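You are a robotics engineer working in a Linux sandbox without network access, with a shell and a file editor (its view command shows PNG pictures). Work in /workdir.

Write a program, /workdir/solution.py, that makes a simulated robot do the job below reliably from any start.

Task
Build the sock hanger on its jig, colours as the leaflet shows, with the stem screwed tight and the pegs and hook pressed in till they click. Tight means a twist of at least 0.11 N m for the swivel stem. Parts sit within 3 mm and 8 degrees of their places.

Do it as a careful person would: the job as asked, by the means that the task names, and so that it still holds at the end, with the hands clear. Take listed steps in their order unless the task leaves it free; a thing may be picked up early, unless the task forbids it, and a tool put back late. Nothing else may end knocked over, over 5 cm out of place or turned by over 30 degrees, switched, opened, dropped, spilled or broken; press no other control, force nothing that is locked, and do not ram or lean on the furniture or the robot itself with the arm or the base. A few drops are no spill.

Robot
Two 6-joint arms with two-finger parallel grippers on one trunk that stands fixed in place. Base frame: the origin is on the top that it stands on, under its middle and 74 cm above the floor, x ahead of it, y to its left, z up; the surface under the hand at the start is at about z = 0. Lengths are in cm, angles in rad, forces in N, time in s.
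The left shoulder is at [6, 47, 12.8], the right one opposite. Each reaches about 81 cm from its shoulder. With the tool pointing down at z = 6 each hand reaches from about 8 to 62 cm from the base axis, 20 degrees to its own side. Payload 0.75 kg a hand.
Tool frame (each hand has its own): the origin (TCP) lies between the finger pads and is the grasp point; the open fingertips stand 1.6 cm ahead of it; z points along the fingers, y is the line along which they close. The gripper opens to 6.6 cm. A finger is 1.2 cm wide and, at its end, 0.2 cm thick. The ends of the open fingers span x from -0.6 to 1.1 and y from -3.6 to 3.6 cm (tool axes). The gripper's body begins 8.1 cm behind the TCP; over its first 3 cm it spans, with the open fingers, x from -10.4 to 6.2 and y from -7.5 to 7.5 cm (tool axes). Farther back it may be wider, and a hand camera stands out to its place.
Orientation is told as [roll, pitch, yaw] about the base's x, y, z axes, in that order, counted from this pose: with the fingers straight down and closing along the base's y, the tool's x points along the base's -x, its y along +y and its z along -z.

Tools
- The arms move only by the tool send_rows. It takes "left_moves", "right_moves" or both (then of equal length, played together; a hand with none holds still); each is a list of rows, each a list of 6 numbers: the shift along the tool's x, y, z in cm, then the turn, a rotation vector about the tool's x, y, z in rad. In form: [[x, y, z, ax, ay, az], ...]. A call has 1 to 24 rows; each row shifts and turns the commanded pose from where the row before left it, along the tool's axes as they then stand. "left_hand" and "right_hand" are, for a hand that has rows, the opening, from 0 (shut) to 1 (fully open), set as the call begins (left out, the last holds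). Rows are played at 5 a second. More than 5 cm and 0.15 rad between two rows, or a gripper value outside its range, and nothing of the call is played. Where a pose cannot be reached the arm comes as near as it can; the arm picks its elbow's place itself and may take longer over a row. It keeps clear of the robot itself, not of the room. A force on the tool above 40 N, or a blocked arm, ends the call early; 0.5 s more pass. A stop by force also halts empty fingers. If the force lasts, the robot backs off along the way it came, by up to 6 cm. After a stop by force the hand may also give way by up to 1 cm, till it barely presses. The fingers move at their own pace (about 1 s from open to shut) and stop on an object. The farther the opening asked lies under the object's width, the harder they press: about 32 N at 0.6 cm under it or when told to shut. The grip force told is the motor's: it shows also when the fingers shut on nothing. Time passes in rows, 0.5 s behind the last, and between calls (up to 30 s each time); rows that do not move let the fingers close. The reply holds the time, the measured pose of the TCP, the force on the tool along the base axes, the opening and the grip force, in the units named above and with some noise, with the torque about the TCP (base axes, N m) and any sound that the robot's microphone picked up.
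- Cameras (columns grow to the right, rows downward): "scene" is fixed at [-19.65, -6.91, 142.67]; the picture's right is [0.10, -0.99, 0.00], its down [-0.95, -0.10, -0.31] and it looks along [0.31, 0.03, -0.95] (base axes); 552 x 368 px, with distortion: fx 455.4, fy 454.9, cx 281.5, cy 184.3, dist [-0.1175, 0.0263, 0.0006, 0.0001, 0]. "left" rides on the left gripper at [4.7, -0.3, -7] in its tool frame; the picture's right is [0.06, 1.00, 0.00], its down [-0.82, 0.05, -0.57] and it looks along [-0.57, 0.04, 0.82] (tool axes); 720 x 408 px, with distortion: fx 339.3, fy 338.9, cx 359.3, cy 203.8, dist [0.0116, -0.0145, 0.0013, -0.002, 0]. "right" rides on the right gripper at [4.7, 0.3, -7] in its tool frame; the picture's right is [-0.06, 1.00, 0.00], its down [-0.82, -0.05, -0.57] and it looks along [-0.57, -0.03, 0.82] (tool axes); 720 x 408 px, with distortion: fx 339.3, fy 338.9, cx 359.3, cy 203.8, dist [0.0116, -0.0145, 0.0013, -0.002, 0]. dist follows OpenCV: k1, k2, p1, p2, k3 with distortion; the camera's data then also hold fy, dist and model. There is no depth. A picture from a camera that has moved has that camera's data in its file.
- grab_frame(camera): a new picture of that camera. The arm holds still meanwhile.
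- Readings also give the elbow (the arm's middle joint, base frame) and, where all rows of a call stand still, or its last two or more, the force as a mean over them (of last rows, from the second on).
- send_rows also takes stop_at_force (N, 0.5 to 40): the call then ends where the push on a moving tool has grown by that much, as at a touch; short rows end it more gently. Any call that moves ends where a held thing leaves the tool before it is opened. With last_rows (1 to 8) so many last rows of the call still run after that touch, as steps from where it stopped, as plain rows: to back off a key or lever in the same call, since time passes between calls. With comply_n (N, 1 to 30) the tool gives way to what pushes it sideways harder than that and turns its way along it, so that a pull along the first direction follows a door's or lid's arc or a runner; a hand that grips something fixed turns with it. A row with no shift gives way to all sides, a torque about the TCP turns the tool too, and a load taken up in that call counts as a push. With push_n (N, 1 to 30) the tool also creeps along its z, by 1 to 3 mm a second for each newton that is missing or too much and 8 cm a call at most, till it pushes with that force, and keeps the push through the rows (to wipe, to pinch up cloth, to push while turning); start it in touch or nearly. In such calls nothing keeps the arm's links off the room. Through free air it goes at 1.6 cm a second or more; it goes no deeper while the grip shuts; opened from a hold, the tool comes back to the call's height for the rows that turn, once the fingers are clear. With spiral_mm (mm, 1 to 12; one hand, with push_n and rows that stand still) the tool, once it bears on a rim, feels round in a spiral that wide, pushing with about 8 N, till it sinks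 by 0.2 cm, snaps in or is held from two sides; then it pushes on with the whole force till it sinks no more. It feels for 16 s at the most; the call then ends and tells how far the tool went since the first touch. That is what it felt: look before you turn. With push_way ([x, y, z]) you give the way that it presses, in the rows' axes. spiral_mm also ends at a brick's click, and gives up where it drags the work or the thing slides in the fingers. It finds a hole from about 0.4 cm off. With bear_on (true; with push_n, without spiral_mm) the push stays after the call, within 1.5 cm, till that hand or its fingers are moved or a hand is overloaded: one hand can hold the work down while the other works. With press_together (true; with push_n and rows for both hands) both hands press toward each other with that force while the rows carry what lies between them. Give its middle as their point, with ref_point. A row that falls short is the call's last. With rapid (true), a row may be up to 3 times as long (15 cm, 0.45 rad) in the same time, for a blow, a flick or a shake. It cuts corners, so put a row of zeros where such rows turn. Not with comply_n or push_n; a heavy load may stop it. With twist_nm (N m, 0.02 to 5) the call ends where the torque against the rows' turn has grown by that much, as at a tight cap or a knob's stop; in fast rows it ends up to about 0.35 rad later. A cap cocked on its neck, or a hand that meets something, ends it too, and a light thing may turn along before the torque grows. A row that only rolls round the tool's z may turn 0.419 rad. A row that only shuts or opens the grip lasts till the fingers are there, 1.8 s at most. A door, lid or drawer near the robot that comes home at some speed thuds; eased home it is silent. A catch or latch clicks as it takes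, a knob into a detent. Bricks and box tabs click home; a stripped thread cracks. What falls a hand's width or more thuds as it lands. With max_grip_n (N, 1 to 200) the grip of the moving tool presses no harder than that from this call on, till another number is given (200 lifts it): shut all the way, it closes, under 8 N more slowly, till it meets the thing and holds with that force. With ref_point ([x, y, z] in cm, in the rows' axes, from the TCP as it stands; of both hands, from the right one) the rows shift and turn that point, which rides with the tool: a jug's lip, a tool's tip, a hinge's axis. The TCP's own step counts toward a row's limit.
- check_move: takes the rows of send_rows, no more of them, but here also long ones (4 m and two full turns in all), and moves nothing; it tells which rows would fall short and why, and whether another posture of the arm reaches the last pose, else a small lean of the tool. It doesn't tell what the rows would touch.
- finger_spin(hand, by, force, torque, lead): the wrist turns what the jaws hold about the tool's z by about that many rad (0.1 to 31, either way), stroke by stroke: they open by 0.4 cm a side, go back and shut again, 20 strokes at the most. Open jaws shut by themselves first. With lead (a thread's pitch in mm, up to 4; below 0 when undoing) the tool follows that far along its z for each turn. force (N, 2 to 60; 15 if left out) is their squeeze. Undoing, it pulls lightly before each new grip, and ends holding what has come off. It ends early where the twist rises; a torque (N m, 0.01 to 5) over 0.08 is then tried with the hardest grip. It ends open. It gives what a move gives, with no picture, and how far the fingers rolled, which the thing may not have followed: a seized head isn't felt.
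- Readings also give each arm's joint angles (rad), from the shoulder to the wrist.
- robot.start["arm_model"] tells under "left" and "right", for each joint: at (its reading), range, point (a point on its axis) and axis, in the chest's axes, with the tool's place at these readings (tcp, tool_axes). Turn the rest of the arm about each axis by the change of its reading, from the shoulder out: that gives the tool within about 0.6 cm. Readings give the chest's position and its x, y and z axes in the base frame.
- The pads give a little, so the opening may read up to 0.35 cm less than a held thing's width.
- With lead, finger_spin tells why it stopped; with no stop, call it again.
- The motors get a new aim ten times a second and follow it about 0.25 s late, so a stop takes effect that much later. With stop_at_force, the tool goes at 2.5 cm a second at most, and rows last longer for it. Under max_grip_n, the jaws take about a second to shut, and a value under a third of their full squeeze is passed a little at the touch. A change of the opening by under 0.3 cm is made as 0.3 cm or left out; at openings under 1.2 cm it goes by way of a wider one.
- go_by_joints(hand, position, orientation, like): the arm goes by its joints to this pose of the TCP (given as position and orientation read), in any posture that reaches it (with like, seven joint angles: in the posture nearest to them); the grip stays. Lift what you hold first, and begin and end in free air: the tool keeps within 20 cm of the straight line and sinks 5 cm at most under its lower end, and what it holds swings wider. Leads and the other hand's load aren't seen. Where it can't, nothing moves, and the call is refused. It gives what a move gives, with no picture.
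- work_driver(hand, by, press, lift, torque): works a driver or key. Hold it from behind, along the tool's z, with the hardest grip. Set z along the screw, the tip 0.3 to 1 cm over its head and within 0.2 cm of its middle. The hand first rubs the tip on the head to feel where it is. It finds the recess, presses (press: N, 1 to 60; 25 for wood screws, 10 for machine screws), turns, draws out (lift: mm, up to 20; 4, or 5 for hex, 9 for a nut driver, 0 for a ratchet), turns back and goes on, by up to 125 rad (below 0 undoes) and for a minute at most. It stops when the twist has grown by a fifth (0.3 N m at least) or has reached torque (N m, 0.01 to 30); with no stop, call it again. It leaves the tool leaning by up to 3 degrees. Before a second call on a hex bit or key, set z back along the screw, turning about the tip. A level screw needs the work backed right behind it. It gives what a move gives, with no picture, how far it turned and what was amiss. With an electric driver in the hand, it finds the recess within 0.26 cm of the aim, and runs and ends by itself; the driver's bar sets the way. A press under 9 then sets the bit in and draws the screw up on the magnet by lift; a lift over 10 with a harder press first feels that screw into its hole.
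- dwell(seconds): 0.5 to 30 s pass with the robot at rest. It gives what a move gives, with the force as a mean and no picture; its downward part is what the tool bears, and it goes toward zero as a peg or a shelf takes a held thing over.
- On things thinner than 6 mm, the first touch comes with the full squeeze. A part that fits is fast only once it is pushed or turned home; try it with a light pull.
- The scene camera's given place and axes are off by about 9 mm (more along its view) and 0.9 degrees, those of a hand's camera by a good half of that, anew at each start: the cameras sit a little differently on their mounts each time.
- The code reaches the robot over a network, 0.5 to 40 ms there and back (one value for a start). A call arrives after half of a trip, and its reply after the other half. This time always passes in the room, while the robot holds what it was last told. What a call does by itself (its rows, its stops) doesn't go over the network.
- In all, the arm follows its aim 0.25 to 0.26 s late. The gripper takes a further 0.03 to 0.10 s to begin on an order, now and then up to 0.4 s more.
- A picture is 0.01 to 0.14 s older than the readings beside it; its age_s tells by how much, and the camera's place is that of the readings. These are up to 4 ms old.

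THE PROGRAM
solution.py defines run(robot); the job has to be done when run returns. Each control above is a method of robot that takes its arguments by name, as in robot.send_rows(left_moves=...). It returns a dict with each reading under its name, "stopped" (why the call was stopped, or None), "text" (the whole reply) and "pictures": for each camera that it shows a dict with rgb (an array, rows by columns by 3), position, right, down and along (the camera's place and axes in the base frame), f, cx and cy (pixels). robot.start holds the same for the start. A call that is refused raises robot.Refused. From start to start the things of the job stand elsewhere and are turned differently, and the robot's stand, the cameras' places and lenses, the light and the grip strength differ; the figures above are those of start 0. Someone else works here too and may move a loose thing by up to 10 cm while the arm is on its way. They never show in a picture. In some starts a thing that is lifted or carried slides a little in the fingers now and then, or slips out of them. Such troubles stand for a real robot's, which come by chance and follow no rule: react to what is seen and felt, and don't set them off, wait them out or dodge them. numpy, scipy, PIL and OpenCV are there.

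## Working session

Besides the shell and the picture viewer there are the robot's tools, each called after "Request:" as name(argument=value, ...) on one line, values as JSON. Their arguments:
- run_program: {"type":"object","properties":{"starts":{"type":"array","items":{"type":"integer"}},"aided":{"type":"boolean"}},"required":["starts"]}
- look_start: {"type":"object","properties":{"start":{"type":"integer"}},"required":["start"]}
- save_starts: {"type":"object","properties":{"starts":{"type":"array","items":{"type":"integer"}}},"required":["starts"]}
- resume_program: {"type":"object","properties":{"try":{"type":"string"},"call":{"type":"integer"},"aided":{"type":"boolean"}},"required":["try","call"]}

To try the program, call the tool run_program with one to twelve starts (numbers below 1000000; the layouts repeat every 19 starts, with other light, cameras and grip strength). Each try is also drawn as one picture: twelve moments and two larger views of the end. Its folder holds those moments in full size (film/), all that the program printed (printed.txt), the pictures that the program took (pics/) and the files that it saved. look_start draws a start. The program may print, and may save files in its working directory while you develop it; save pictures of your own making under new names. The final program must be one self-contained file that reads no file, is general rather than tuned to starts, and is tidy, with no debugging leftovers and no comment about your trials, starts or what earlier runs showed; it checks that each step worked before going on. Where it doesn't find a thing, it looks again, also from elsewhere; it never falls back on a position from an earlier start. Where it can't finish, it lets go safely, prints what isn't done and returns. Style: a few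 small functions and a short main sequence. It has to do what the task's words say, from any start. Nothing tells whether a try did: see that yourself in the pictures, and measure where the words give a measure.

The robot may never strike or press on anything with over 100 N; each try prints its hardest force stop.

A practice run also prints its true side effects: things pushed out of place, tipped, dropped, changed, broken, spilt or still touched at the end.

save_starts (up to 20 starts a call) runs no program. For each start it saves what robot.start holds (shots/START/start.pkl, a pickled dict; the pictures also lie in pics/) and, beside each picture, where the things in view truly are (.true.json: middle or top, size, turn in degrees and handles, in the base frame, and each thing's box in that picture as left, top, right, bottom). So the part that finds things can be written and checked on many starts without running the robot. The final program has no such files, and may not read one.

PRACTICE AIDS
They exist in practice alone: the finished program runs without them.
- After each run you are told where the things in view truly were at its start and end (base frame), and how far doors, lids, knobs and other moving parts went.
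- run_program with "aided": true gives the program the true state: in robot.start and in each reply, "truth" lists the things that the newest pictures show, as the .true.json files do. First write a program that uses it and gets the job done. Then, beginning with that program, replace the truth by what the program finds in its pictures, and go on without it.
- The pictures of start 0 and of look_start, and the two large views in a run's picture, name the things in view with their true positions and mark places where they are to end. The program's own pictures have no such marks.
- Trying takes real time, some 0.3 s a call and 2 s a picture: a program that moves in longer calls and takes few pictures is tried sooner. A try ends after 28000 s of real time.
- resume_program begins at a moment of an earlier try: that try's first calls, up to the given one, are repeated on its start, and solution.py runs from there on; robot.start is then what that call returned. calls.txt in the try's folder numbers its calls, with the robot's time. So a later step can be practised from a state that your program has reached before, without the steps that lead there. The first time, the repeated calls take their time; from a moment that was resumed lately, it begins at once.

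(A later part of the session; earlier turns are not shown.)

```bash
cd /workdir && wc -l src/*.py && cat dev/build.sh
```

```text
  325 src/a_base.py
  224 src/b_vision.py
  129 src/c_things.py
  198 src/d_bench.py
  217 src/e_handling.py
  287 src/f_job.py
 1380 total
#!/bin/sh
# dev build: sh dev/build.sh [extra files]; final build: sh dev/build.sh final
cd /workdir
if [ "$1" = final ]; then cat src/[a-y]_*.py > solution.py; else cat src/[a-y]_*.py dev/shim.py "$@" > solution.py; fi
python -m py_compile solution.py && wc -l solution.py
```

```bash
cd /workdir && cat src/a_base.py src/b_vision.py
```

```text
"""Builds the sock hanger on its jig: twelve pegs as the leaflet shows, then the stem, then the hook.

Lengths are in cm and angles in rad. A pose is a 4 x 4 matrix; most helpers also take stacks of poses.
"""
from collections import namedtuple
from contextlib import suppress
from itertools import product

import cv2
import numpy as np
from numpy.linalg import inv, norm
from scipy.optimize import least_squares
from scipy.spatial.transform import Rotation


class Trouble(Exception):
    """A step did not go as planned."""


class Stopped(Trouble):
    """The robot ended a move early."""


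# ---------------------------------------------------------------- poses and solids

X, Y, Z = range(3)
UP = np.array([0.0, 0.0, 1.0])
CHANCE = np.random.default_rng(0)
Solid = namedtuple("Solid", "pose half radius pad")  # a box, widened by a radius round its z axis


def unit(v):
    return v / norm(v, axis=-1, keepdims=True)


def shift(*xyz):
    offset = np.stack(np.broadcast_arrays(*xyz), -1) if len(xyz) == 3 else np.asarray(xyz[0])
    pose = np.tile(np.eye(4), offset.shape[:-1] + (1, 1))
    pose[..., :3, 3] = offset
    return pose


def turn(axis, angle):
    pose = np.tile(np.eye(4), np.shape(angle) + (1, 1))
    i, j = (axis + 1) % 3, (axis + 2) % 3
    pose[..., i, i] = pose[..., j, j] = np.cos(angle)
    pose[..., j, i], pose[..., i, j] = np.sin(angle), -np.sin(angle)
    return pose


def from_row(row):
    """The pose for a shift followed by a rotation vector."""
    pose = shift(row[..., :3])
    pose[..., :3, :3] = Rotation.from_rotvec(row[..., 3:]).as_matrix()
    return pose


def to_row(pose):
    return np.concatenate([at(pose), Rotation.from_matrix(pose[..., :3, :3]).as_rotvec()], -1)


def at(pose):
    return pose[..., :3, 3]


def carry(pose, points):
    return points @ pose[..., :3, :3].swapaxes(-1, -2) + pose[..., None, :3, 3]


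def grid(*axes):
    """All combinations of the given values, one array for each axis."""
    return np.array(list(product(*axes)), float).T


def gaps(points, solid):
    """How far each point lies outside a solid's padding."""
    beyond = np.abs(carry(inv(solid.pose), points)) - solid.half
    out = np.maximum(beyond, 0)
    side = np.hypot(out[:, 0], out[:, 1]) + np.minimum(beyond[:, :2].max(1), 0) - solid.radius
    inside = np.minimum(np.maximum(side, beyond[:, 2]), 0)
    return np.hypot(np.maximum(side, 0), out[:, 2]) + inside - solid.pad


def clearance(balls, solids, most=3.0):
    """The least gap to any solid, for each set of balls (rows of x, y, z, radius)."""
    flat = balls.reshape(-1, 4)
    gap = np.full(len(flat), most, float)
    for solid in solids:
        reach = np.abs(solid.pose[:3, :3]) @ np.add(solid.half, [solid.radius, solid.radius, 0])
        reach, middle = reach + solid.pad + most, at(solid.pose)
        near = np.flatnonzero(flat[:, Z] - flat[:, 3] < middle[Z] + reach[Z])
        for axis in (Y, X):
            near = near[np.abs(flat[near, axis] - middle[axis]) - flat[near, 3] < reach[axis]]
        gap[near] = np.minimum(gap[near], gaps(flat[near, :3], solid) - flat[near, 3])
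    return gap.reshape(balls.shape[:-1]).min(-1)


def skin(sections, step, radius):
    """Balls over the surface of a block given by its cross-sections (z, x0, x1, y0, y1)."""
    def spaced(a, b):
        return np.linspace(a, b, int(np.max(np.abs(np.subtract(b, a))) / step) + 2)
    levels = np.vstack([spaced(a, b)[:-1] for a, b in zip(sections, sections[1:])] + [sections[-1]])
    return np.array([(x, y, z, radius) for z, x0, x1, y0, y1 in levels
                     for x in spaced(x0, x1) for y in spaced(y0, y1)
                     if x in (x0, x1) or y in (y0, y1) or z == levels[0][0]])


def carry_balls(pose, balls):
    points = carry(pose, balls[:, :3])
    return np.concatenate([points, np.broadcast_to(balls[:, 3:], points.shape[:-1] + (1,))], -1)


# ---------------------------------------------------------------- the arms

OPEN = 6.6
TIP = 1.6  # the fingertips' place along the tool's z
FINGER = skin([(TIP, -.42, .82, 0, .2), (-3.8, -2.1, 2.9, 0, 2.2), (-5, -1.8, 2.6, 0, 2.4),
               (-7.5, -1.5, 2.3, 0, 2.4)], 1.2, 0.02)
FINGER_CORNERS = np.vstack([grid((-.45, .85), (0, .25), [TIP]).T, grid((-1.8, 2.2), (0, 2.2), (-3.8, -7)).T])
PALM = np.vstack([skin([(-7.5, -1.3, 2.3, -7.5, 7.5), (-9.8, -1.3, 2.3, -7.5, 7.5)], 1.9, 0.2),
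                  skin([(-7.2, 2.3, 6.3, -1.1, 1.1), (-9.6, 2.3, 6.3, -1.1, 1.1)], 1.4, 0.1),
                  skin([(-9.7, -10.2, 2, -3.3, 3.3), (-13.7, -11.6, 2, -3.3, 3.3)], 2.3, 0.5),
                  [(0, 0, z, 3.6) for z in (-15, -18, -21)]])
FOREARM = np.array([(x, 0, 0, 3.8) for x in range(0, 30, 3)], float)
LOWEST = np.array([-2.9, -1.7, 0.45, -2.95, 0.35, -2.97])  # the wrist stays bent one way
HIGHEST = np.array([2.9, 1.15, 2.95, 2.95, 2.12, 2.97])
DEAD_BAND = np.array([4, 3, 6, 2.5, 2, 3.5]) * 1e-3  # how far friction makes each joint trail its aim,
BAND_BY_REACH = np.array([0, .19, 0, 0, 0, 0]) * 1e-3  # and how much more for each cm that the arm reaches out
GIVE = np.array([3, 3, 5, 12, 15, 30]) * 1e-5  # rad for each N cm on a joint
TRANSIT_ROOM = 2.0


def hand(width):
    finger = FINGER + [0, width / 2, 0, 0]
    return np.vstack([finger, finger * [1, -1, 1, 1], PALM])


class Arm:
    """One arm: its kinematics, corrected by calibration, and its moves."""

    def __init__(self, robot, side):
        self.robot, self.side = robot, side
        self.sign = 1 if side == "left" else -1
        self.shoulder = np.add(robot.start["arm_model"][side]["point"][1], [0, 0, 12.8])
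        self.errors = np.zeros(18)  # of the joints' zeros, the shoulder's pose and the camera's pose
        self.load = self.hold = None  # the part in the fingers, and its pose in the tool's frame
        self.clicked = False
        self.read(robot.start)
        self.aim, self.sag = self.q, np.zeros(6)

    def links(self, q):
        """Poses of the upper arm, the forearm and the tool for joint angles free of error."""
        q = np.moveaxis(q, -1, 0)
        upper = shift(self.shoulder) @ turn(Z, -self.sign * q[0]) @ turn(Y, q[1])
        fore = upper @ shift(6, 0, 30) @ turn(Y, q[2] - np.pi / 2)
        wrist = turn(X, -self.sign * q[3]) @ turn(Y, q[4]) @ turn(X, -self.sign * q[5])
        return upper, fore, fore @ shift(30, 0, 0) @ wrist @ shift(20, 0, 0) @ turn(Y, np.pi / 2)

    def footing(self):
        return shift(self.shoulder) @ from_row(self.errors[6:12]) @ shift(-self.shoulder)

    def tool(self, q=None):
        """Where the tool truly is at these readings of the joints."""
        return self.footing() @ self.links((self.q if q is None else q) + self.errors[:6])[2]

    def joints(self, pose, slack=0):
        """Readings that put the tool at a pose; NaN if it is out of reach."""
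        pose = inv(self.footing()) @ pose
        x, y, z = np.moveaxis(at(pose) - 20 * pose[..., :3, Z] - self.shoulder, -1, 0)
        out, upper, kink = np.hypot(x, y), np.hypot(6, 30), np.arctan2(6, 30)
        span = np.hypot(out, z)
        with np.errstate(invalid="ignore"):
            lift = np.pi / 2 - np.arctan2(z, out) - np.arccos((span ** 2 + 36) / (2 * upper * span)) - kink
            elbow = np.pi - np.arccos((1836 - span ** 2) / (60 * upper)) + kink
        swing = np.arctan2(y, x)
        w = turn(Y, np.pi / 2 - lift - elbow) @ turn(Z, -swing) @ pose @ turn(Y, -np.pi / 2)
        q = np.stack([-self.sign * swing, lift, elbow, -self.sign * np.arctan2(w[..., 1, 0], -w[..., 2, 0]),
                      np.arccos(w[..., 0, 0].clip(-1, 1)), -self.sign * np.arctan2(w[..., 0, 1], w[..., 0, 2])], -1)
        q = q - self.errors[:6]
        return np.where(((q > LOWEST - slack) & (q < HIGHEST + slack)).all(-1, keepdims=True), q, np.nan)

    def jacobian(self, q):
        poses = self.links(q + np.vstack([np.zeros(6), 1e-5 * np.eye(6)]))[2]
        return to_row(inv(poses[0]) @ poses[1:]).T / 1e-5

    def balls(self, q, width, loaded=True):
        """The forearm, the hand and what it holds, as balls."""
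        _, fore, tool = (self.footing() @ link for link in self.links(q + self.errors[:6]))
        balls = hand(width)
        if self.load and loaded:
            balls = np.vstack([balls, carry_balls(self.hold, self.load.kind.balls)])
        return np.concatenate([carry_balls(tool, balls), carry_balls(fore, FOREARM)], -2)

    def fingers(self):
        """The corners of each finger."""
        return [carry(self.tool(), (FINGER_CORNERS + [0, self.width / 2, 0]) * [1, side, 1]) for side in (1, -1)]

    def solids(self, q=None):
        """The arm as an obstacle for the other one."""
        upper, fore, tool = self.links((self.q if q is None else q) + self.errors[:6])
        return [Solid(upper @ shift(3, 0, 15), (6, 4, 19), 0, 3),
                Solid(fore @ shift(15, 0, 0), (18, 4, 4), 0, 3),
                Solid(tool @ shift(.4, 0, -3), (3, 4.5, 4.6), 0, 2),
                Solid(tool @ shift(2.5, 0, -8.6), (3.8, 7.5, 1.3), 0, 2.5),
                Solid(tool @ shift(-4, 0, -12), (7.5, 3.3, 2.3), 0, 2.5),
                Solid(tool @ shift(0, 0, -18), (0, 0, 5), 3.6, 2.5),
                *([Solid(tool @ self.hold, (0, 0, 7.5), 2.5, 1)] if self.load else [])]

    def read(self, reply):
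        """Takes in a reply; the joints' coarse readings are sharpened by that of the tool's pose."""
        self.reply, self.width = reply, reply[self.side + "_width"]
        roll, pitch, yaw = reply[self.side + "_orientation"]
        told = shift(reply[self.side + "_position"]) @ turn(Z, yaw) @ turn(Y, pitch) @ turn(X, roll)
        q = np.delete(reply[self.side + "_joint angles"], 2)
        weights = np.array([.1, .1, .1, 1, 1, 1])
        slope = weights[:, None] * self.jacobian(q)
        miss = weights * to_row(inv(self.links(q)[2]) @ told @ turn(Y, np.pi))
        self.q = q + np.linalg.solve(slope.T @ slope + np.eye(6), slope.T @ miss)

    def spaced(self, corners, fine=1):
        """Joint angles through the corners, near enough to each other to be played as rows."""
        path = []
        for a, b in zip(corners, corners[1:]):
            poses = self.links(np.linspace(a, b, 9))[2]
            steps = to_row(inv(poses[:-1]) @ poses[1:])
            count = 8 * max(norm(steps[:, :3], axis=1).max() / 4, norm(steps[:, 3:], axis=1).max() / .12)
            path.extend(np.linspace(a, b, int(max(count, np.abs(b - a).max() / .15) * fine) + 2)[1:])

    def settle(self):
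        """Tells the robot outright to stay where it is, so that its aim is known exactly."""
        told = (self.reply[self.side + name] for name in ("_position", "_orientation", "_joint angles"))
        self.aim = self.q
        self.read(self.robot.go_by_joints(hand=self.side, **dict(zip(("position", "orientation", "like"), told))))

    def play(self, aims, width=None, **options):
        """Sends the motors through a list of aims, and listens for a click."""
        aims = self.spaced([self.aim, *aims])
        if width is not None:
            options[self.side + "_hand"] = min(width / OPEN, 1.0)
        for part in np.split(aims, range(24, len(aims), 24)):
            poses = self.links(np.vstack([self.aim, part]))[2]
            options[self.side + "_moves"] = np.round(to_row(inv(poses[:-1]) @ poses[1:]), 7).tolist()
            self.read(self.robot.send_rows(**options))
            self.clicked |= any(word in str(self.reply.get("heard")) for word in ("snap", "click"))
            self.aim = part[-1]
            if self.reply["stopped"] or "out of reach" in self.reply["text"] or norm(self.aim - self.q) > .4:
                self.aim = self.q
                raise Stopped(self.reply["stopped"] or "the %s arm did not follow" % self.side)

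    def follow(self, path, **options):
        """Moves the joints along a path, aiming beyond it by their sag and their friction; and learns the sag."""
        _, elbow, tool = self.links(path[-1])
        band = DEAD_BAND + BAND_BY_REACH * norm((at(elbow + tool) / 2 - self.shoulder)[:2])
        gone, way, aims = norm((path[-1] - self.q)[:5]), np.zeros(6), []
        for before, q in zip([self.q, *path], path):
            way = np.clip(way + (q - before) / .004, -1, 1)
            aims.append(q + self.sag + band * way)
        self.play([*aims, aims[-1]], **options)
        if norm(self.reply[self.side + "_wrist_force"]) < 14:
            miss = path[-1] - self.q
            self.sag = self.sag + miss * min(.45 + gone, 1, (.012 + .05 * gone) / np.abs(miss).max())

    def slide(self, goal, step=1.5, **options):
        self.follow(self.line(goal, step), **options)

    def line(self, goal, step):
        """Joint angles along the straight line from the tool's pose to another."""
        start = self.tool()
        move = to_row(inv(start) @ goal)
        count = int(max(norm(move[:3]) / step, norm(move[3:]) / .08)) + 1
        path = self.joints(start @ from_row(np.linspace(0, 1, count + 1)[1:, None] * move), slack=.07)
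        if not (np.abs(np.diff([self.q, *path], axis=0)) < .7).all():
            raise Trouble("the %s arm cannot follow the line" % self.side)
        return path

    def trace(self, poses, within=.2):
        """Goes gently through the poses, correcting the tool's place at each."""
        for pose in poses:
            misses = [at(self.tool() - pose)]
            while len(misses) < 2 or norm(misses[-1] * [1, 1, .7]) > within and len(misses) < 6:
                self.slide(pose, np.clip(norm(misses[-1]) / 3, .15, .6), stop_at_force=22)
                misses.append(at(self.tool() - pose))
                if len(misses) > 3 and min(misses[-2:] @ unit(misses[-3])) > max(.5, .7 * norm(misses[-3])):
                    raise Trouble("something is in the way of the %s hand" % self.side)

    def press(self, goal):
        """Pushes straight down to the goal ever harder, eases off, and if nothing clicked tries afresh."""
        for most in (23, 26, 29):
            path = self.line(goal, .3) + self.sag
            give = GIVE * (-UP @ goal[:3, :3] @ self.jacobian(path[-1])[:3])
            self.play(path + np.linspace(3, 8, len(path))[:, None] * give)
            for force in range(12, 53, 4):
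                short = (self.tool() - goal)[Z, 3]
                if self.clicked or short < -.5 or self.reply[self.side + "_wrist_force"][Z] > most:
                    break
                self.play([path[-1] + force * give] * 2)
            self.play([self.q + self.sag] * 3)
            if self.clicked or abs(short) > .8:
                return
            self.trace([shift(0, 0, short + .5) @ goal], .1)

    def grip(self, width, **options):
        self.play([self.aim] * 2, width, **options)

    def route(self, goal, solids, width):
        """Corners of a free path to the goal: straight if it can be, else by ever wider detours."""
        ends = clearance(self.balls(np.array([self.q, goal]), width), solids)
        for attempt in range(400):
            size = min(0.15 + attempt / 60, 1.5)
            detour = CHANCE.normal([0, -.18, -.3, 0, 0, 0], [.25, .2, .25, .3, .4, .5], (2, 6)) * size
            along = np.sort(CHANCE.uniform(-.5, 1.5, (2, 1)), 0).clip(0, 1)
            vias = (self.q + along * (goal - self.q) + detour).clip(LOWEST, HIGHEST)
            corners = [self.q, *vias[:(attempt > 0) + (attempt > 10)], goal]
            path = self.spaced(corners, fine=2)
            gone = np.cumsum(norm(np.diff([self.q, *path], axis=0), axis=1)) * 4
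            need = np.minimum(np.minimum(ends[0] + gone, ends[1] + gone[-1] - gone) - .3, TRANSIT_ROOM)
            if all((clearance(self.balls(path[k::3], width), solids) >= need[k::3]).all()
                   for k in range(min(3, len(path)))):
                return corners
        raise Trouble("no free way for the %s arm" % self.side)

    def travel(self, goal, solids, width=None):
        corners = self.route(goal, solids, max(self.width, width or 0))
        self.follow(self.spaced(np.repeat(corners, 2, 0)[1:-1]), width=width)  # a pause keeps corners from being cut


# ---------------------------------------------------------------- pictures

def ramp(value, low, high):
    return np.clip((value - low) / (high - low), 0, 1)


def hull(pixels):
    return pixels[cv2.convexHull(pixels.astype(np.float32), returnPoints=False)[:, 0]]


COLOURS = {  # ramps on a pixel's tones, counted from those of the table; the lowest of them counts
    "blue": lambda r, b, light: [ramp(1.6 * b - r, .2, .8)],
    "red": lambda r, b, light: [ramp(r + .8 * b, .4, .8), ramp(light, -2.6, -2.2)],
    "yellow": lambda r, b, light: [ramp(-b, .12, .42), ramp(-b - r, -.14, .06)],
    "white": lambda r, b, light: [ramp(r + b + .15 * light, .14, .34), ramp(r + b, .1, .2), ramp(b - .5 * r, -.2, -.1),
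                                  ramp(r - .5 * b, -.15, -.03), ramp(light, -.8, -.4)],
    "shaded white": lambda r, b, light: [ramp(r + b, .07, .22), ramp(b - .5 * r, -.2, -.08),
                                         ramp(r - .5 * b, -.12, -.02), ramp(light, -1.3, -.9)],
    "grey": lambda r, b, light: [ramp(np.abs(r - b), .4, .25), ramp(light, -.8, -.5)],
    "jet": lambda r, b, light: [ramp(np.abs(r - b + .05), .5, .35), ramp(light, -.5, -.9)],
    "wood": lambda r, b, light: [ramp(r - .6 * b, .06, .2), ramp(r + b, -.35, -.15), ramp(r + b, .75, .55)],
    "black": lambda r, b, light: [ramp(light, .1, -.7), ramp(r, .03, .11), ramp(r, .8, .6)],
}


class View:
    """A picture freed of distortion, with its camera's pose and maps of the colours in it."""

    def __init__(self, picture, arm):
        self.focal = np.array([picture["f"], picture.get("fy", picture["f"])])
        self.middle = np.array([picture["cx"], picture["cy"]])
        self.size = picture["rgb"].shape[1::-1]
        lens = np.vstack([np.c_[np.diag(self.focal), self.middle], UP])
        bend = np.array(picture.get("dist", [0.0] * 5))
        maps = cv2.initUndistortRectifyMap(lens, bend, None, lens, self.size, cv2.CV_32FC1)
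        self.rgb = cv2.remap(picture["rgb"], *maps, cv2.INTER_LINEAR, borderMode=cv2.BORDER_REPLICATE)
        told = shift(picture["position"])
        told[:3, :3] = Rotation.from_matrix(np.c_[picture["right"], picture["down"], picture["along"]]).as_matrix()
        self.arm, self.q, self.mount = arm, arm.q, inv(arm.links(arm.q)[2]) @ told
        self.fingers, self.maps = arm.fingers(), {}
        self.place()
        self.uncover()

    def uncover(self):
        """Takes the whole picture into account again, but for its rim and the hand's own fingers."""
        self.clear = np.pad(np.ones(np.subtract(self.size[::-1], 6), np.uint8), 3)
        for points in self.fingers:
            self.hide(points)

    def place(self):
        self.pose = self.arm.tool(self.q) @ self.mount @ from_row(self.arm.errors[12:])

    def project(self, points, camera=None):
        local = carry(inv(self.pose if camera is None else camera), points)
        return local[..., :2] / np.maximum(local[..., 2:], 0.5) * self.focal + self.middle

    def onto(self, pixels, height, camera=None):
        """Where the pixels' rays meet a level plane."""
        camera = self.pose if camera is None else camera
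        rays = np.c_[(pixels - self.middle) / self.focal, np.ones(len(pixels))] @ camera[:3, :3].T
        return at(camera) + rays * (height - camera[Z, 3]) / np.minimum(rays[:, 2:], -1e-3)

    def hide(self, points):
        """Leaves the part of the picture that a convex thing covers out of account."""
        corners = hull(self.project(points)).astype(np.int32)
        cv2.fillConvexPoly(self.clear, corners, 0)
        cv2.polylines(self.clear, [corners], True, 0, 5)

    def tones(self):
        """Logarithms of red over green, blue over green, and green."""
        red, green, blue = cv2.split(np.log(cv2.GaussianBlur(self.rgb + np.float32(4), (0, 0), .7)))
        return red - green, blue - green, green

    def table_tone(self):
        """The commonest of the greenish tones in the picture."""
        tones, tone = np.dstack(self.tones())[::6, ::6].reshape(-1, 3), np.array([-.2, -.13, 0])
        for _ in range(4):
            tone = np.median(tones[np.argsort(norm((tones - tone)[:, :2], axis=1))[:len(tones) // 5]], 0)
        return tone

    def colour(self, name, blur=0):
        """How surely each pixel has that colour, from 0 to 255."""
        if name not in self.maps:
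            tones = [tone - np.float32(table) for tone, table in zip(self.tones(), self.arm.table_tone)]
            self.maps[name] = (255 * np.min(COLOURS[name](*tones), 0)).astype(np.uint8)
        return cv2.GaussianBlur(self.maps[name], (0, 0), blur) if blur else self.maps[name]

    def keep_new(self, name, backdrop):
        """Keeps of a colour only what differs from an earlier view from the same place, soft shadows apart."""
        now, before = (np.log(cv2.GaussianBlur(view.rgb + np.float32(15), (0, 0), 1)) for view in (self, backdrop))
        change = (128 + 100 * (now - before)).clip(0, 255).astype(np.uint8)
        change = cv2.absdiff(change, cv2.medianBlur(change, 81)).max(-1)
        new = self.colour({"white": "grey", "black": "jet"}.get(name, name)) * ramp(change, 7., 20.)
        self.maps[name] = cv2.morphologyEx(new.astype(np.uint8), cv2.MORPH_OPEN, np.ones((3, 3)))

    def fill_gaps(self, name):
        """Fills in narrow gaps in a colour, as that between a peg's legs."""
        self.maps[name] = cv2.morphologyEx(self.colour(name), cv2.MORPH_CLOSE, np.ones((9, 9)))

    def index(self, points):
        """Where the points show in the flattened picture; those beyond it fall on its rim."""
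        lens = np.vstack([np.c_[np.diag(self.focal), self.middle + .5], UP]) @ inv(self.pose)[:3]
        column, row, depth = (lens[:, :3] @ points.reshape(-1, 3).T + lens[:, 3:]).astype(np.float32)
        column, row = ((along / np.maximum(depth, 1e-3)).clip(0, size - 1).astype(np.int32)
                       for along, size in zip((column, row), self.size))
        return (row * self.size[0] + column).reshape(points.shape[:-1])


def evidence(views, colour, points, blur=0):
    """How much each point has the colour, from 0 to 1, in the views that see it; and whether any does."""
    total, seen = np.zeros((2,) + points.shape[:-1], np.uint16)
    for view in views:
        index = view.index(points)
        total += np.take(view.colour(colour, blur) * view.clear, index)
        seen += np.take(view.clear, index)
    return total / np.maximum(seen, 1) / 255, seen > 0


def fit(views, colour, outline, spread, blurs):
    """Finds the numbers, each near zero, with which a shape covers just what has its colour.

    outline(view, numbers, pixels) tells how far the pixels lie outside the shape, in pixels.
    """
    steps = np.zeros(len(spread) + 1)

    def outside(view, steps, pixels):  # the last number widens the shape, as colours bleed
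        return outline(view, steps[:-1] * spread, pixels) - .2 * steps[-1]
    for blur in blurs:
        samples = []
        for view in views:
            pixels = band(view, lambda pixels: outside(view, steps, pixels), 2 * blur + 1)
            pixels = CHANCE.permutation(pixels)[:int(6000 / blur)]
            samples.append((view, pixels, view.colour(colour, blur / 2)[pixels[:, 1], pixels[:, 0]] / 255))

        def misfit(trial):
            return np.concatenate([.5 - .5 * np.tanh(outside(view, trial, pixels) / blur) - shade
                                   for view, pixels, shade in samples] + [trial])
        steps = least_squares(misfit, steps, max_nfev=6, ftol=1e-3, xtol=1e-3, loss="soft_l1", f_scale=.3).x
    return steps[:-1] * spread


def band(view, outside, width):
    """The pixels in clear view that lie within some width of an outline."""
    coarse = np.mgrid[3:view.size[0] - 3:7, 3:view.size[1] - 3:7].reshape(2, -1).T
    coarse = coarse[np.abs(outside(coarse)) < width + 5]
    pixels = (coarse[:, None] + np.mgrid[-3:4, -3:4].reshape(2, -1).T).reshape(-1, 2)
    return pixels[(np.abs(outside(pixels)) < width) & (view.clear[pixels[:, 1], pixels[:, 0]] > 0)]


# ---------------------------------------------------------------- the ring, and calibration on it

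RING_BOTTOM, RING_TOP = 7.6, 8.35
EYES = np.array([(radius * np.cos(k * np.pi / 4), radius * np.sin(k * np.pi / 4), RING_TOP)
                 for radius, first in ((6, 1), (11.5, 0), (11.5, 1)) for k in range(first, 8, 2)])
ERROR_SPREAD = np.repeat([.05, .05, .3, .005, .6, .01], 3)


def ring_outside(x, y):
    """How far points lie outside the ring, seen from above."""
    x, y = np.maximum(np.abs(x), np.abs(y)), np.minimum(np.abs(x), np.abs(y))
    out = np.hypot(x, y)
    eye = np.min([np.hypot(x - a, y - b) for a, b, _ in EYES[::4]], 0)
    parts = [np.abs(out - 11.5) - .37, np.abs(out - 6) - .335, np.maximum(y - .445, out - 11.5),
             eye - 1.4, out - 1.8]
    return np.maximum(np.min(parts, 0), .975 - eye)


def ring_match(view, poses, blur):
    """How well the ring, at each of some poses, matches the blue in a view."""
    points = np.random.default_rng(0).uniform([-14, -14, 8], [14, 14, 8], (500, 3))
    pattern = ramp(ring_outside(points[:, X], points[:, Y]), .6, -.2)
    blue = evidence([view], "blue", carry(poses, points), blur)[0]
    blue, pattern = blue - blue.mean(1, keepdims=True), pattern - pattern.mean()
    return blue @ pattern / (norm(blue, axis=1) + 1) / norm(pattern)


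def find_ring(view, around, reach, yaws):
    """The ring's pose as a view shows it, or None."""
    x, y = grid(*[np.arange(-reach, reach, .6)] * 2)
    blur = .35 * view.focal[0] / norm(at(view.pose) - at(around))
    places = around @ shift(x, y, 0)
    places = places[np.argsort(-evidence([view], "blue", at(places) + 8 * UP, 2 * blur)[0])[:150]]
    poses = np.concatenate([places @ turn(Z, yaw) @ shift(0, 0, z) for yaw in yaws for z in (-1, 0, 1)])
    match = ring_match(view, poses, blur)
    return poses[match.argmax()] if match.max() > .3 else None


def camera_by_ring(view, ring, blurs=(7, 4, 2.5, 1.3, 1.3)):
    """The camera's pose in the ring's frame, found from a near guess at the ring's pose; or None."""
    camera = inv(ring) @ view.pose
    pivot = shift(0, 0, norm(at(camera) - 8 * UP))

    def outline(view, row, pixels):
        trial = camera @ pivot @ from_row(row) @ inv(pivot)
        low, high = view.onto(pixels, RING_BOTTOM, trial), view.onto(pixels, RING_TOP, trial)
        points = np.array([low, (low + high) / 2, high])
        return ring_outside(points[..., X], points[..., Y]).min(0) * view.focal[0] / norm(low - at(trial), axis=1)
    row = fit([view], "blue", outline, np.array([2, 2, 2, .1, .1, .1]), blurs)
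    camera = camera @ pivot @ from_row(row) @ inv(pivot)
    return camera if ring_match(view, (view.pose @ inv(camera))[None], 2)[0] > .5 else None


def solve_errors(arms, ring, sightings):
    """Sets the arms' errors so that their cameras' poses agree with those that the ring showed.

    Returns the ring's pose and how badly each sighting fits.
    """
    ahead, scales = shift(0, 0, 25), np.array([.03, .03, .05, .004, .004, .002])

    def ring_at(steps):
        return ring @ shift(3 * steps[-3], 3 * steps[-2], 0) @ turn(Z, .1 * steps[-1])

    def misfit(steps):
        for arm, errors in zip(arms, steps[:-3].reshape(2, -1)):
            arm.errors = errors * ERROR_SPREAD
        for view, _ in sightings:
            view.place()
        misses = [inv(ring_at(steps) @ camera @ ahead) @ view.pose @ ahead for view, camera in sightings]
        return np.r_[(to_row(np.array(misses)) / scales).ravel(), steps]
    steps = np.r_[np.concatenate([arm.errors / ERROR_SPREAD for arm in arms]), 0, 0, 0]
    steps = least_squares(misfit, steps, loss="soft_l1", f_scale=3, max_nfev=12, ftol=1e-4).x
    return ring_at(steps), norm(misfit(steps)[:-len(steps)].reshape(-1, 6), axis=1)
```

```bash
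cd /workdir && cat src/c_things.py src/d_bench.py
```

```text
# ---------------------------------------------------------------- the things, and how they are found

class Kind:
    """The shape of a thing, made of convex pieces, and the ways in which it may stand or lie."""

    def __init__(self, name, rests, rods=(), boxes=(), inside=None, outside=()):
        self.name, self.rests, self.solids, self.pieces, balls = name, rests, list(boxes), [], []
        for solid in boxes:
            self.pieces.append(carry(solid.pose, grid(*[(-half, half) for half in solid.half]).T))
        for a, b in np.array(rods, float):
            length, around = norm(b[:3] - a[:3]), np.arange(16) * np.pi / 8
            pose = shift((a + b)[:3] / 2) @ turn(Y, np.arctan2(b[X] - a[X], b[Z] - a[Z]))
            self.solids.append(Solid(pose, (0, 0, length / 2), (a[3] + b[3]) / 2, 0))
            self.pieces.append(carry(pose, np.array([(r * np.cos(t), r * np.sin(t), z) for t in around
                                                     for z, r in ((-length / 2, a[3]), (length / 2, b[3]))])))
            balls.extend(np.linspace(a, b, int(length) + 3)[1:-1])
        self.balls = np.array(balls)
        around = at(turn(Z, np.arange(6) * np.pi / 3) @ shift(.6, 0, 0))
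        self.body = np.array([ball[:3] + ball[3] * way for ball in balls for way in around])
        self.inside = self.balls[:, :3] if inside is None else np.array(inside, float)
        self.outside = np.array(outside, float).reshape(-1, 3)

    def outline(self, view, pose, pixels):
        """How far the pixels lie outside the thing's picture."""
        distances = []
        for piece in self.pieces:
            corners = hull(view.project(carry(pose, piece)))
            normals = unit(np.roll(corners, -1, 0) - corners)[:, ::-1] * [1, -1]
            distances.append((pixels @ normals.T - (corners * normals).sum(1)).max(1))
        return np.min(distances, 0)


def drum(z0, r0, z1, r1):
    return (0, 0, z0, r0), (0, 0, z1, r1)


def box(x, y, z, *half):
    return Solid(shift(x, y, z), half, 0, 0)


STAND_TOP = 7.4
ARC = [(2.1 * np.cos(t), 0, 5.3 + 2.1 * np.sin(t), .42) for t in np.linspace(-np.pi / 2, 3.5, 10)]
PEG = Kind("peg", [shift(0, 0, 1.25) @ turn(Y, -1.44)],
           rods=[drum(-.7, 1.2, .7, 1.2), drum(-1.7, .85, 0, .87), drum(-6.9, .4, -1, .65)],
           inside=[(0, y, z) for y in (-.8, 0, .8) for z in (-.35, .35)] + [(0, 0, -z) for z in np.arange(1.3, 6.7, .7)],
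           outside=[(0, y * side, z) for side in (1, -1) for y, z in
                    ((.6, 1.6), (1.9, 0), (1.3, -2.8), (1.2, -4), (1.1, -5.2), (1.1, -6.3), (.3, -7.7))])
STEM = Kind("stem", [shift(0, 0, 3.7), shift(0, 0, STAND_TOP + 3.7), shift(0, 0, 1.3) @ turn(Y, np.pi / 2)],
            rods=[drum(-3.7, 1.3, 1.3, 1.3), drum(0, .38, 2.5, .38)],
            inside=grid((-.7, .7), (-.7, .7), (-3, -1, 1)).T, outside=grid((-2.5, 2.5), (-2.5, 2.5), (-1, 1)).T)
HOOK = Kind("hook", [shift(0, 0, 1.5), shift(0, 0, STAND_TOP + 1.5), shift(0, 0, 1.1) @ turn(X, 1.66)],
            rods=[drum(-1.5, 1.1, .85, 1.1), drum(0, .45, 3.4, .42), *zip(ARC, ARC[1:])])
STAND = Kind("stand", [shift(0, 0, STAND_TOP)], boxes=[box(0, 0, -3.7, 11, 5.8, 3.7)],
             inside=grid((-10, -7, -2.7, 2.7, 7, 10), (-4.8, 0, 4.8), [0]).T,
             outside=np.vstack([grid((-9, -3, 3, 9), (-7.3, 7.3), [0]).T, grid((-12.5, 12.5), (-4, 0, 4), [0]).T]))
STAND.solids = [box(0, 0, -.7, 11, 5.8, .7), box(0, 0, -7.2, 11, 5.8, .2),  # its long sides are open
                box(10.3, 0, -3.7, .7, 5.8, 3.7), box(-10.3, 0, -3.7, .7, 5.8, 3.7)]
LEAFLET = Kind("leaflet", [turn(Y, np.pi / 6) @ shift(0, 0, 13)],
               boxes=[box(.1, 0, 2.5, .1, 21, 15),
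                      Solid(shift(0, 0, -13) @ turn(Y, -np.pi / 6) @ shift(10, 0, .1), (9.6, 21, .1), 0, 0)],
               inside=np.vstack([grid([0], (-19.5, -11, -1, 9, 19.5), (-11, -2.5, 2.5, 10.5)).T]),
               outside=np.vstack([grid([-.5], (-18, -9, 0, 9, 18), [-14]).T, grid([0], (-23, 23), (-11, -7, -3)).T]))
JIG = Kind("jig", [], rods=[drum(0, 13, 1.2, 13), drum(0, 12.05, RING_TOP, 12.05), drum(RING_TOP, .9, 10.2, .9),
                            *[((x, y, RING_BOTTOM, 1.4), (x, y, z, 1.4)) for x, y, z in EYES[4:]]])
FOOT = Kind("foot", [], rods=[drum(0, 11, 2, 11), drum(0, 7, 17, 7)], boxes=[Solid(shift(0, 0, 0), (3, 2, 9), 8.2, 0)])
MAST = Kind("mast", [], rods=[drum(0, 6, 8, 6), ((0, 0, 0, 3.5), (-3, 0, 20, 3.5))])
FLAT = (.5, .5, 0, 0, 0, .2)  # how freely a thing shifts and turns in a fit


class Thing:
    def __init__(self, kind, colour, pose):
        self.kind, self.colour, self.pose = kind, colour, pose

    def __str__(self):
        return "%s %s" % (self.colour, self.kind.name)

    def solids(self, pad=0):
        return [solid._replace(pose=self.pose @ solid.pose, pad=pad) for solid in self.kind.solids]

    def hide_in(self, views):
        for view, piece in product(views, self.kind.pieces):
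            view.hide(carry(self.pose, piece))

    def match(self, views, poses=None):
        """How much more the thing's colour shows inside it than around it, and how much of it is in view."""
        poses = self.pose if poses is None else poses
        inside, seen = evidence(views, self.colour, carry(poses, self.kind.inside))
        outside = evidence(views, self.colour, carry(poses, self.kind.outside))[0]
        return inside.mean(-1) - outside.sum(-1) / max(len(self.kind.outside), 1), seen.mean(-1)

    def lacks(self, view):
        """How much of the thing is in view but has not its colour."""
        inside, seen = evidence([view], self.colour, carry(self.pose, self.kind.inside))
        return np.mean(seen & (inside < .2))

    def refine(self, views, spread, frame=np.eye(4), blurs=(5, 2.5, 1.3)):
        """Fits the pose to the views; the spread tells how freely it may shift and turn along a frame's axes."""
        free, pivot = np.flatnonzero(spread), shift(at(self.pose) - at(frame)) @ frame

        def moved(numbers):
            return pivot @ from_row(np.bincount(free, numbers, 6)) @ inv(pivot) @ self.pose
        self.pose = moved(fit(views, self.colour, lambda view, numbers, pixels: self.kind.outline(view, moved(numbers), pixels),
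                              np.array(spread)[free], blurs))


def find(views, kind, colour, count, least=.45):
    """Up to so many things of a kind and colour, the clearest first. They are then hidden in the views."""
    step = .5 if len(kind.balls) else 1.5
    x, y = grid(np.arange(3, 75, step), np.arange(-56, 56, step))
    rests = np.repeat([shift(0, 0, rest[Z, 3]) @ shift(-at(rest)) @ rest for rest in kind.rests], len(x), 0)
    places = np.tile(shift(x, y, 0), (len(kind.rests), 1, 1))
    likely = evidence(views, colour, at(places) + at(rests))[0] > .45
    poses = (places[likely] @ turn(Z, np.arange(0, 6.2, np.pi / 18))[:, None] @ rests[likely]).reshape(-1, 4, 4)
    found = []
    for _ in range(count + 3):
        match = Thing(kind, colour, None).match(views, poses)[0]
        poses = poses[np.argsort(-match)[:min(np.sum(match > least - .15), 3000)]]
        if len(found) == count or not len(poses):
            break
        thing = Thing(kind, colour, poses[0])
        near = sorted(views, key=lambda view: norm(at(view.pose) - at(poses[0])) / (thing.match([view])[1] + .01))
        thing.refine(near[:4], FLAT)
        if thing.match(views)[0] > least:
            found.append(thing)
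            thing.hide_in(views)
        poses = poses[norm(at(poses) - at(poses[0]), axis=1) > 1]
    return found


# ---------------------------------------------------------------- the bench

WALLS = [box(82, 0, 50, 10, 90, 50), box(30, 67, 50, 90, 10, 50), box(30, -67, 50, 90, 10, 50),
         Solid(shift(-2, 0, 50), (0, 0, 50), 6, 0)]
TABLE = box(30, 0, -5, 90, 90, 5)
UNSEEN = [box(45, 0, 8, 37, 50, 9), box(70, 0, 14, 15, 40, 14)]  # kept clear of till the things are found
PARK = np.array([.15, -.35, 1.55, 0, 1.7, 0])
WANTED = [(STEM, "black", 1), (HOOK, "blue", 1), (STAND, "wood", 2), (LEAFLET, "white", 1),
          (PEG, "red", 4), (PEG, "yellow", 4), (PEG, "white", 4)]
AROUND = np.arange(0, 6.2, np.pi / 4)


def cameras(target, azimuths, tilts, distances, rolls=np.arange(-3, 3.2, .4)):
    """Poses of a camera that looks at a point."""
    azimuth, tilt, distance, roll = grid(azimuths, tilts, distances, rolls)
    return shift(target) @ turn(Z, azimuth) @ turn(Y, tilt) @ shift(0, 0, distance) @ turn(X, np.pi) @ turn(Z, roll)


class Bench:
    """The two arms, and what is known of the things between them."""

    def __init__(self, robot):
        self.robot, self.arms = robot, [Arm(robot, "left"), Arm(robot, "right")]
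        self.fixed = [Thing(FOOT, None, shift(6, 47, 0)), Thing(FOOT, None, shift(6, -47, 0)),
                      Thing(MAST, None, shift(-2, 0, 0))]
        self.ring, self.loose, self.unseen = None, [], UNSEEN
        self.placed, self.begun = {}, None  # the parts on the ring, by their seats; and the seat last worked on
        self.move, self.failed = None, []  # the move last begun, and those that led to trouble
        for arm in self.arms:
            view = View(robot.start["pictures"][arm.side], arm)
            arm.mount, arm.table_tone = view.mount, view.table_tone()

    def other(self, arm):
        return self.arms[arm is self.arms[0]]

    def things(self):
        return self.fixed + list(self.placed.values()) + self.loose

    def all(self, kind, colour):
        return [thing for thing in self.loose if (thing.kind, thing.colour) == (kind, colour)]

    def solids(self, but=()):
        return WALLS + self.unseen + [solid for thing in self.things() if thing not in but for solid in thing.solids()]

    def go(self, arm, q, width=None):
        arm.travel(q, [TABLE, *self.solids(), *self.other(arm).solids()], width)

    def park(self, *arms):
        for arm in arms:
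            if np.abs(arm.q - PARK).max() > .15:
                self.go(arm, PARK)

    def picture(self, arm):
        return View(self.robot.grab_frame(camera=arm.side)["pictures"][arm.side], arm)

    def postures(self, arm, poses, also=()):
        """The postures that put the arm's camera at the poses; NaN unless they are well clear of everything."""
        q, solids = arm.joints(poses @ inv(arm.mount)), [TABLE, *self.solids(), *self.other(arm).solids(), *also]
        able = np.flatnonzero(np.isfinite(q[:, 0]))
        q[able[clearance(arm.balls(q[able], OPEN), solids) < 2.5]] = np.nan
        return q

    def look(self, arm, poses, costs=0, also=()):
        """A view from the best of some camera poses, in a list that is empty if none can be reached."""
        q = self.postures(arm, poses, also)
        costs = costs + .1 * norm(q - arm.q, axis=1)
        if np.isnan(costs).all():
            return []
        self.go(arm, q[np.nanargmin(costs)], OPEN)
        return [self.picture(arm)]

    def look_across(self, arm, part, sides, holder=(), costs=0):
        """A view from one of some sides on a part above the ring, with nothing before it nor the leaflet behind."""
        points = carry(part.pose, part.kind.balls[[0, len(part.kind.balls) // 2, -1], :3])
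        points[:, Z] = np.maximum(points[:, Z], RING_TOP + 1)
        poses = cameras(points.mean(0), sides, (.85, 1, 1.15), (18, 22, 27))

        def blocked(solids, shares):
            spots = np.linspace(*shares, 12)[:, None] * (at(poses)[:, None, None] - points[:, None]) + points[:, None]
            return np.mean(clearance(np.insert(spots, 3, 0, -1), solids) < 0, 1)
        costs = np.repeat(costs + 0 * sides, len(poses) // len(sides))
        costs += 3 * blocked([*self.solids([part]), *(solid._replace(pad=.3) for solid in holder[3:6])], (.1, .9))
        costs += blocked(self.all(LEAFLET, "white")[0].solids(2.5), (0, -1.8))
        return self.look(arm, poses, costs + .03 * norm(at(poses) - points[0], axis=1) + .5 * poses[:, Z, Z] ** 2, holder)

    def look_down(self, spots):
        views = []
        for arm in self.arms:
            self.park(self.other(arm))
            mine = [spot for spot in spots if (spot[Y] > 0) == (arm.sign > 0)]
            while mine:
                mine.sort(key=lambda spot: -norm(spot - at(arm.tool())[:2]))
                views += self.look(arm, cameras([*mine.pop(), 0], AROUND[::2], (0, .15, .3), (33, 37)))
        return views

    def find_things(self, views):
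        """Finds everything anew. Returns how many things are missing."""
        self.loose = []
        for view in views:
            view.uncover()
        for thing in self.things():
            thing.hide_in(views)
        for kind, colour, count in WANTED:
            count -= sum((part.kind, part.colour) == (kind, colour) for part in self.placed.values())
            self.loose += find(views, kind, colour, count)
        self.loose = [thing for thing in self.loose if self.possible(thing)]
        return sum(count for _, _, count in WANTED) - len(self.loose) - len(self.placed)

    def possible(self, thing):
        """Whether a part that seems to be seen could be there, and not within a stand or the like."""
        bulky = [solid for other in self.fixed + self.all(STAND, "wood") for solid in other.solids()]
        return not len(thing.kind.balls) or clearance(carry_balls(thing.pose, thing.kind.balls), bulky) > -1.4

    def survey(self):
        """Looks the bench over; where things are missing, also along the stands and the jig, and farther out."""
        self.loose, self.unseen = [], UNSEEN
        views = self.look_down(grid((16, 31, 46), (-40, -27, -14, 14, 27, 40)).T)
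        for arm in self.arms:
            views += self.look(arm, cameras([55, 8 * arm.sign, 8], (2.8, 3.1, 3.4), (.5, .7, .9), (26, 31)))
            self.park(arm)
        if self.find_things(views):
            edges = np.vstack([grid((-7, 7), (-9, 9), [0]).T, grid((-14, 14), [0], [0]).T])
            spots = [carry(stand.pose, edges) for stand in self.all(STAND, "wood")]
            spots.append(at(self.ring @ turn(Z, AROUND) @ shift(16, 0, 0)))
            views += self.look_down(np.vstack(spots)[:, :2])
            if self.find_things(views):
                views += self.look_down(np.vstack([grid((24, 40, 56), (-50, 50)).T, grid([57], (-33, -17, 17, 33)).T]))
                self.find_things(views)
        if len(self.all(STAND, "wood")) < 2 or not self.all(LEAFLET, "white"):
            raise Trouble("the stands and the leaflet were not all found")
        self.unseen = []

    def check(self, view):
        """Brings what is known into line with a new view."""
        for thing in self.things():
            if thing in self.loose:
                if thing.kind is not PEG and thing.lacks(view) > (.5 if len(thing.kind.balls) else .15):
                    raise Trouble("the %s is not where it was" % thing)
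                match, seen = thing.match([view])
                near = norm(at(view.pose - thing.pose)) < 2 * view.pose[Z, 3]
                if near and seen > .55 and match > .4 * seen:
                    if thing.kind is PEG and thing.colour == "white" and at(inv(thing.pose) @ view.pose)[Z] > 2:
                        view.hide(carry(thing.pose, PEG.pieces[0][1::2]))  # its shaded end looks like the table
                    thing.refine([view], FLAT)
                if near and thing.kind is PEG and thing.lacks(view) > .25:
                    self.loose.remove(thing)
                    continue
            thing.hide_in([view])
        for kind, colour, _ in WANTED[-3:]:
            self.loose += find([view], kind, colour, 2, .65)


def varied(postures, count):
    """So many of the postures, as unlike each other as can be."""
    postures = postures[np.isfinite(postures[:, 0])]
    chosen = [postures[0]]
    for _ in range(count):
        apart = norm((postures[:, None] - chosen) * [2, 2, 2, 1, 1, .4], axis=-1).min(1)
        chosen.append(postures[apart.argmax()])
    return sorted(chosen[1:], key=lambda q: q[5])


def locate_ring(bench):
    """The ring's rough pose."""
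    for arm in bench.arms:
        arm.settle()
        bench.go(arm, PARK, OPEN)
        arm.table_tone = bench.picture(arm).table_tone()
    for x, y in ((35, 0), (27, 8), (27, -8), (43, 8), (43, -8)):
        arm = bench.arms[y < 0]
        bench.park(bench.other(arm))
        for view in bench.look(arm, cameras([x, y, 8], AROUND, (.1, .3, .5), [35])):
            ring = find_ring(view, shift(x, y, 0), 20, np.arange(-.75, .8, .15))
            if ring is not None:
                return shift(0, 0, -ring[Z, 3]) @ ring
    raise Trouble("the ring was not found")


def calibrate(bench):
    """Looks at the ring from many postures, to learn its pose and the errors of the arms' readings."""
    ring, sightings, misses = locate_ring(bench), [], []
    for arm in bench.arms:
        bench.park(bench.other(arm))
        poses = cameras(at(ring) + 8 * UP, AROUND, (.1, .4, .7), (22, 27, 33), np.arange(-3, 3.2, .7))
        for q in varied(bench.postures(arm, poses), 10):
            bench.go(arm, q, OPEN)
            view = bench.picture(arm)
            rough = find_ring(view, ring, 7, (-.08, 0, .08))
            camera = None if rough is None else camera_by_ring(view, rough)
            if camera is not None:
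                sightings.append((view, camera))
                ring, misses = solve_errors(bench.arms, ring, sightings)
    if np.sum(np.less(misses, 8)) < 16:
        raise Trouble("the views of the ring do not agree")
    bench.ring = ring
    bench.fixed.append(Thing(JIG, None, ring))
```

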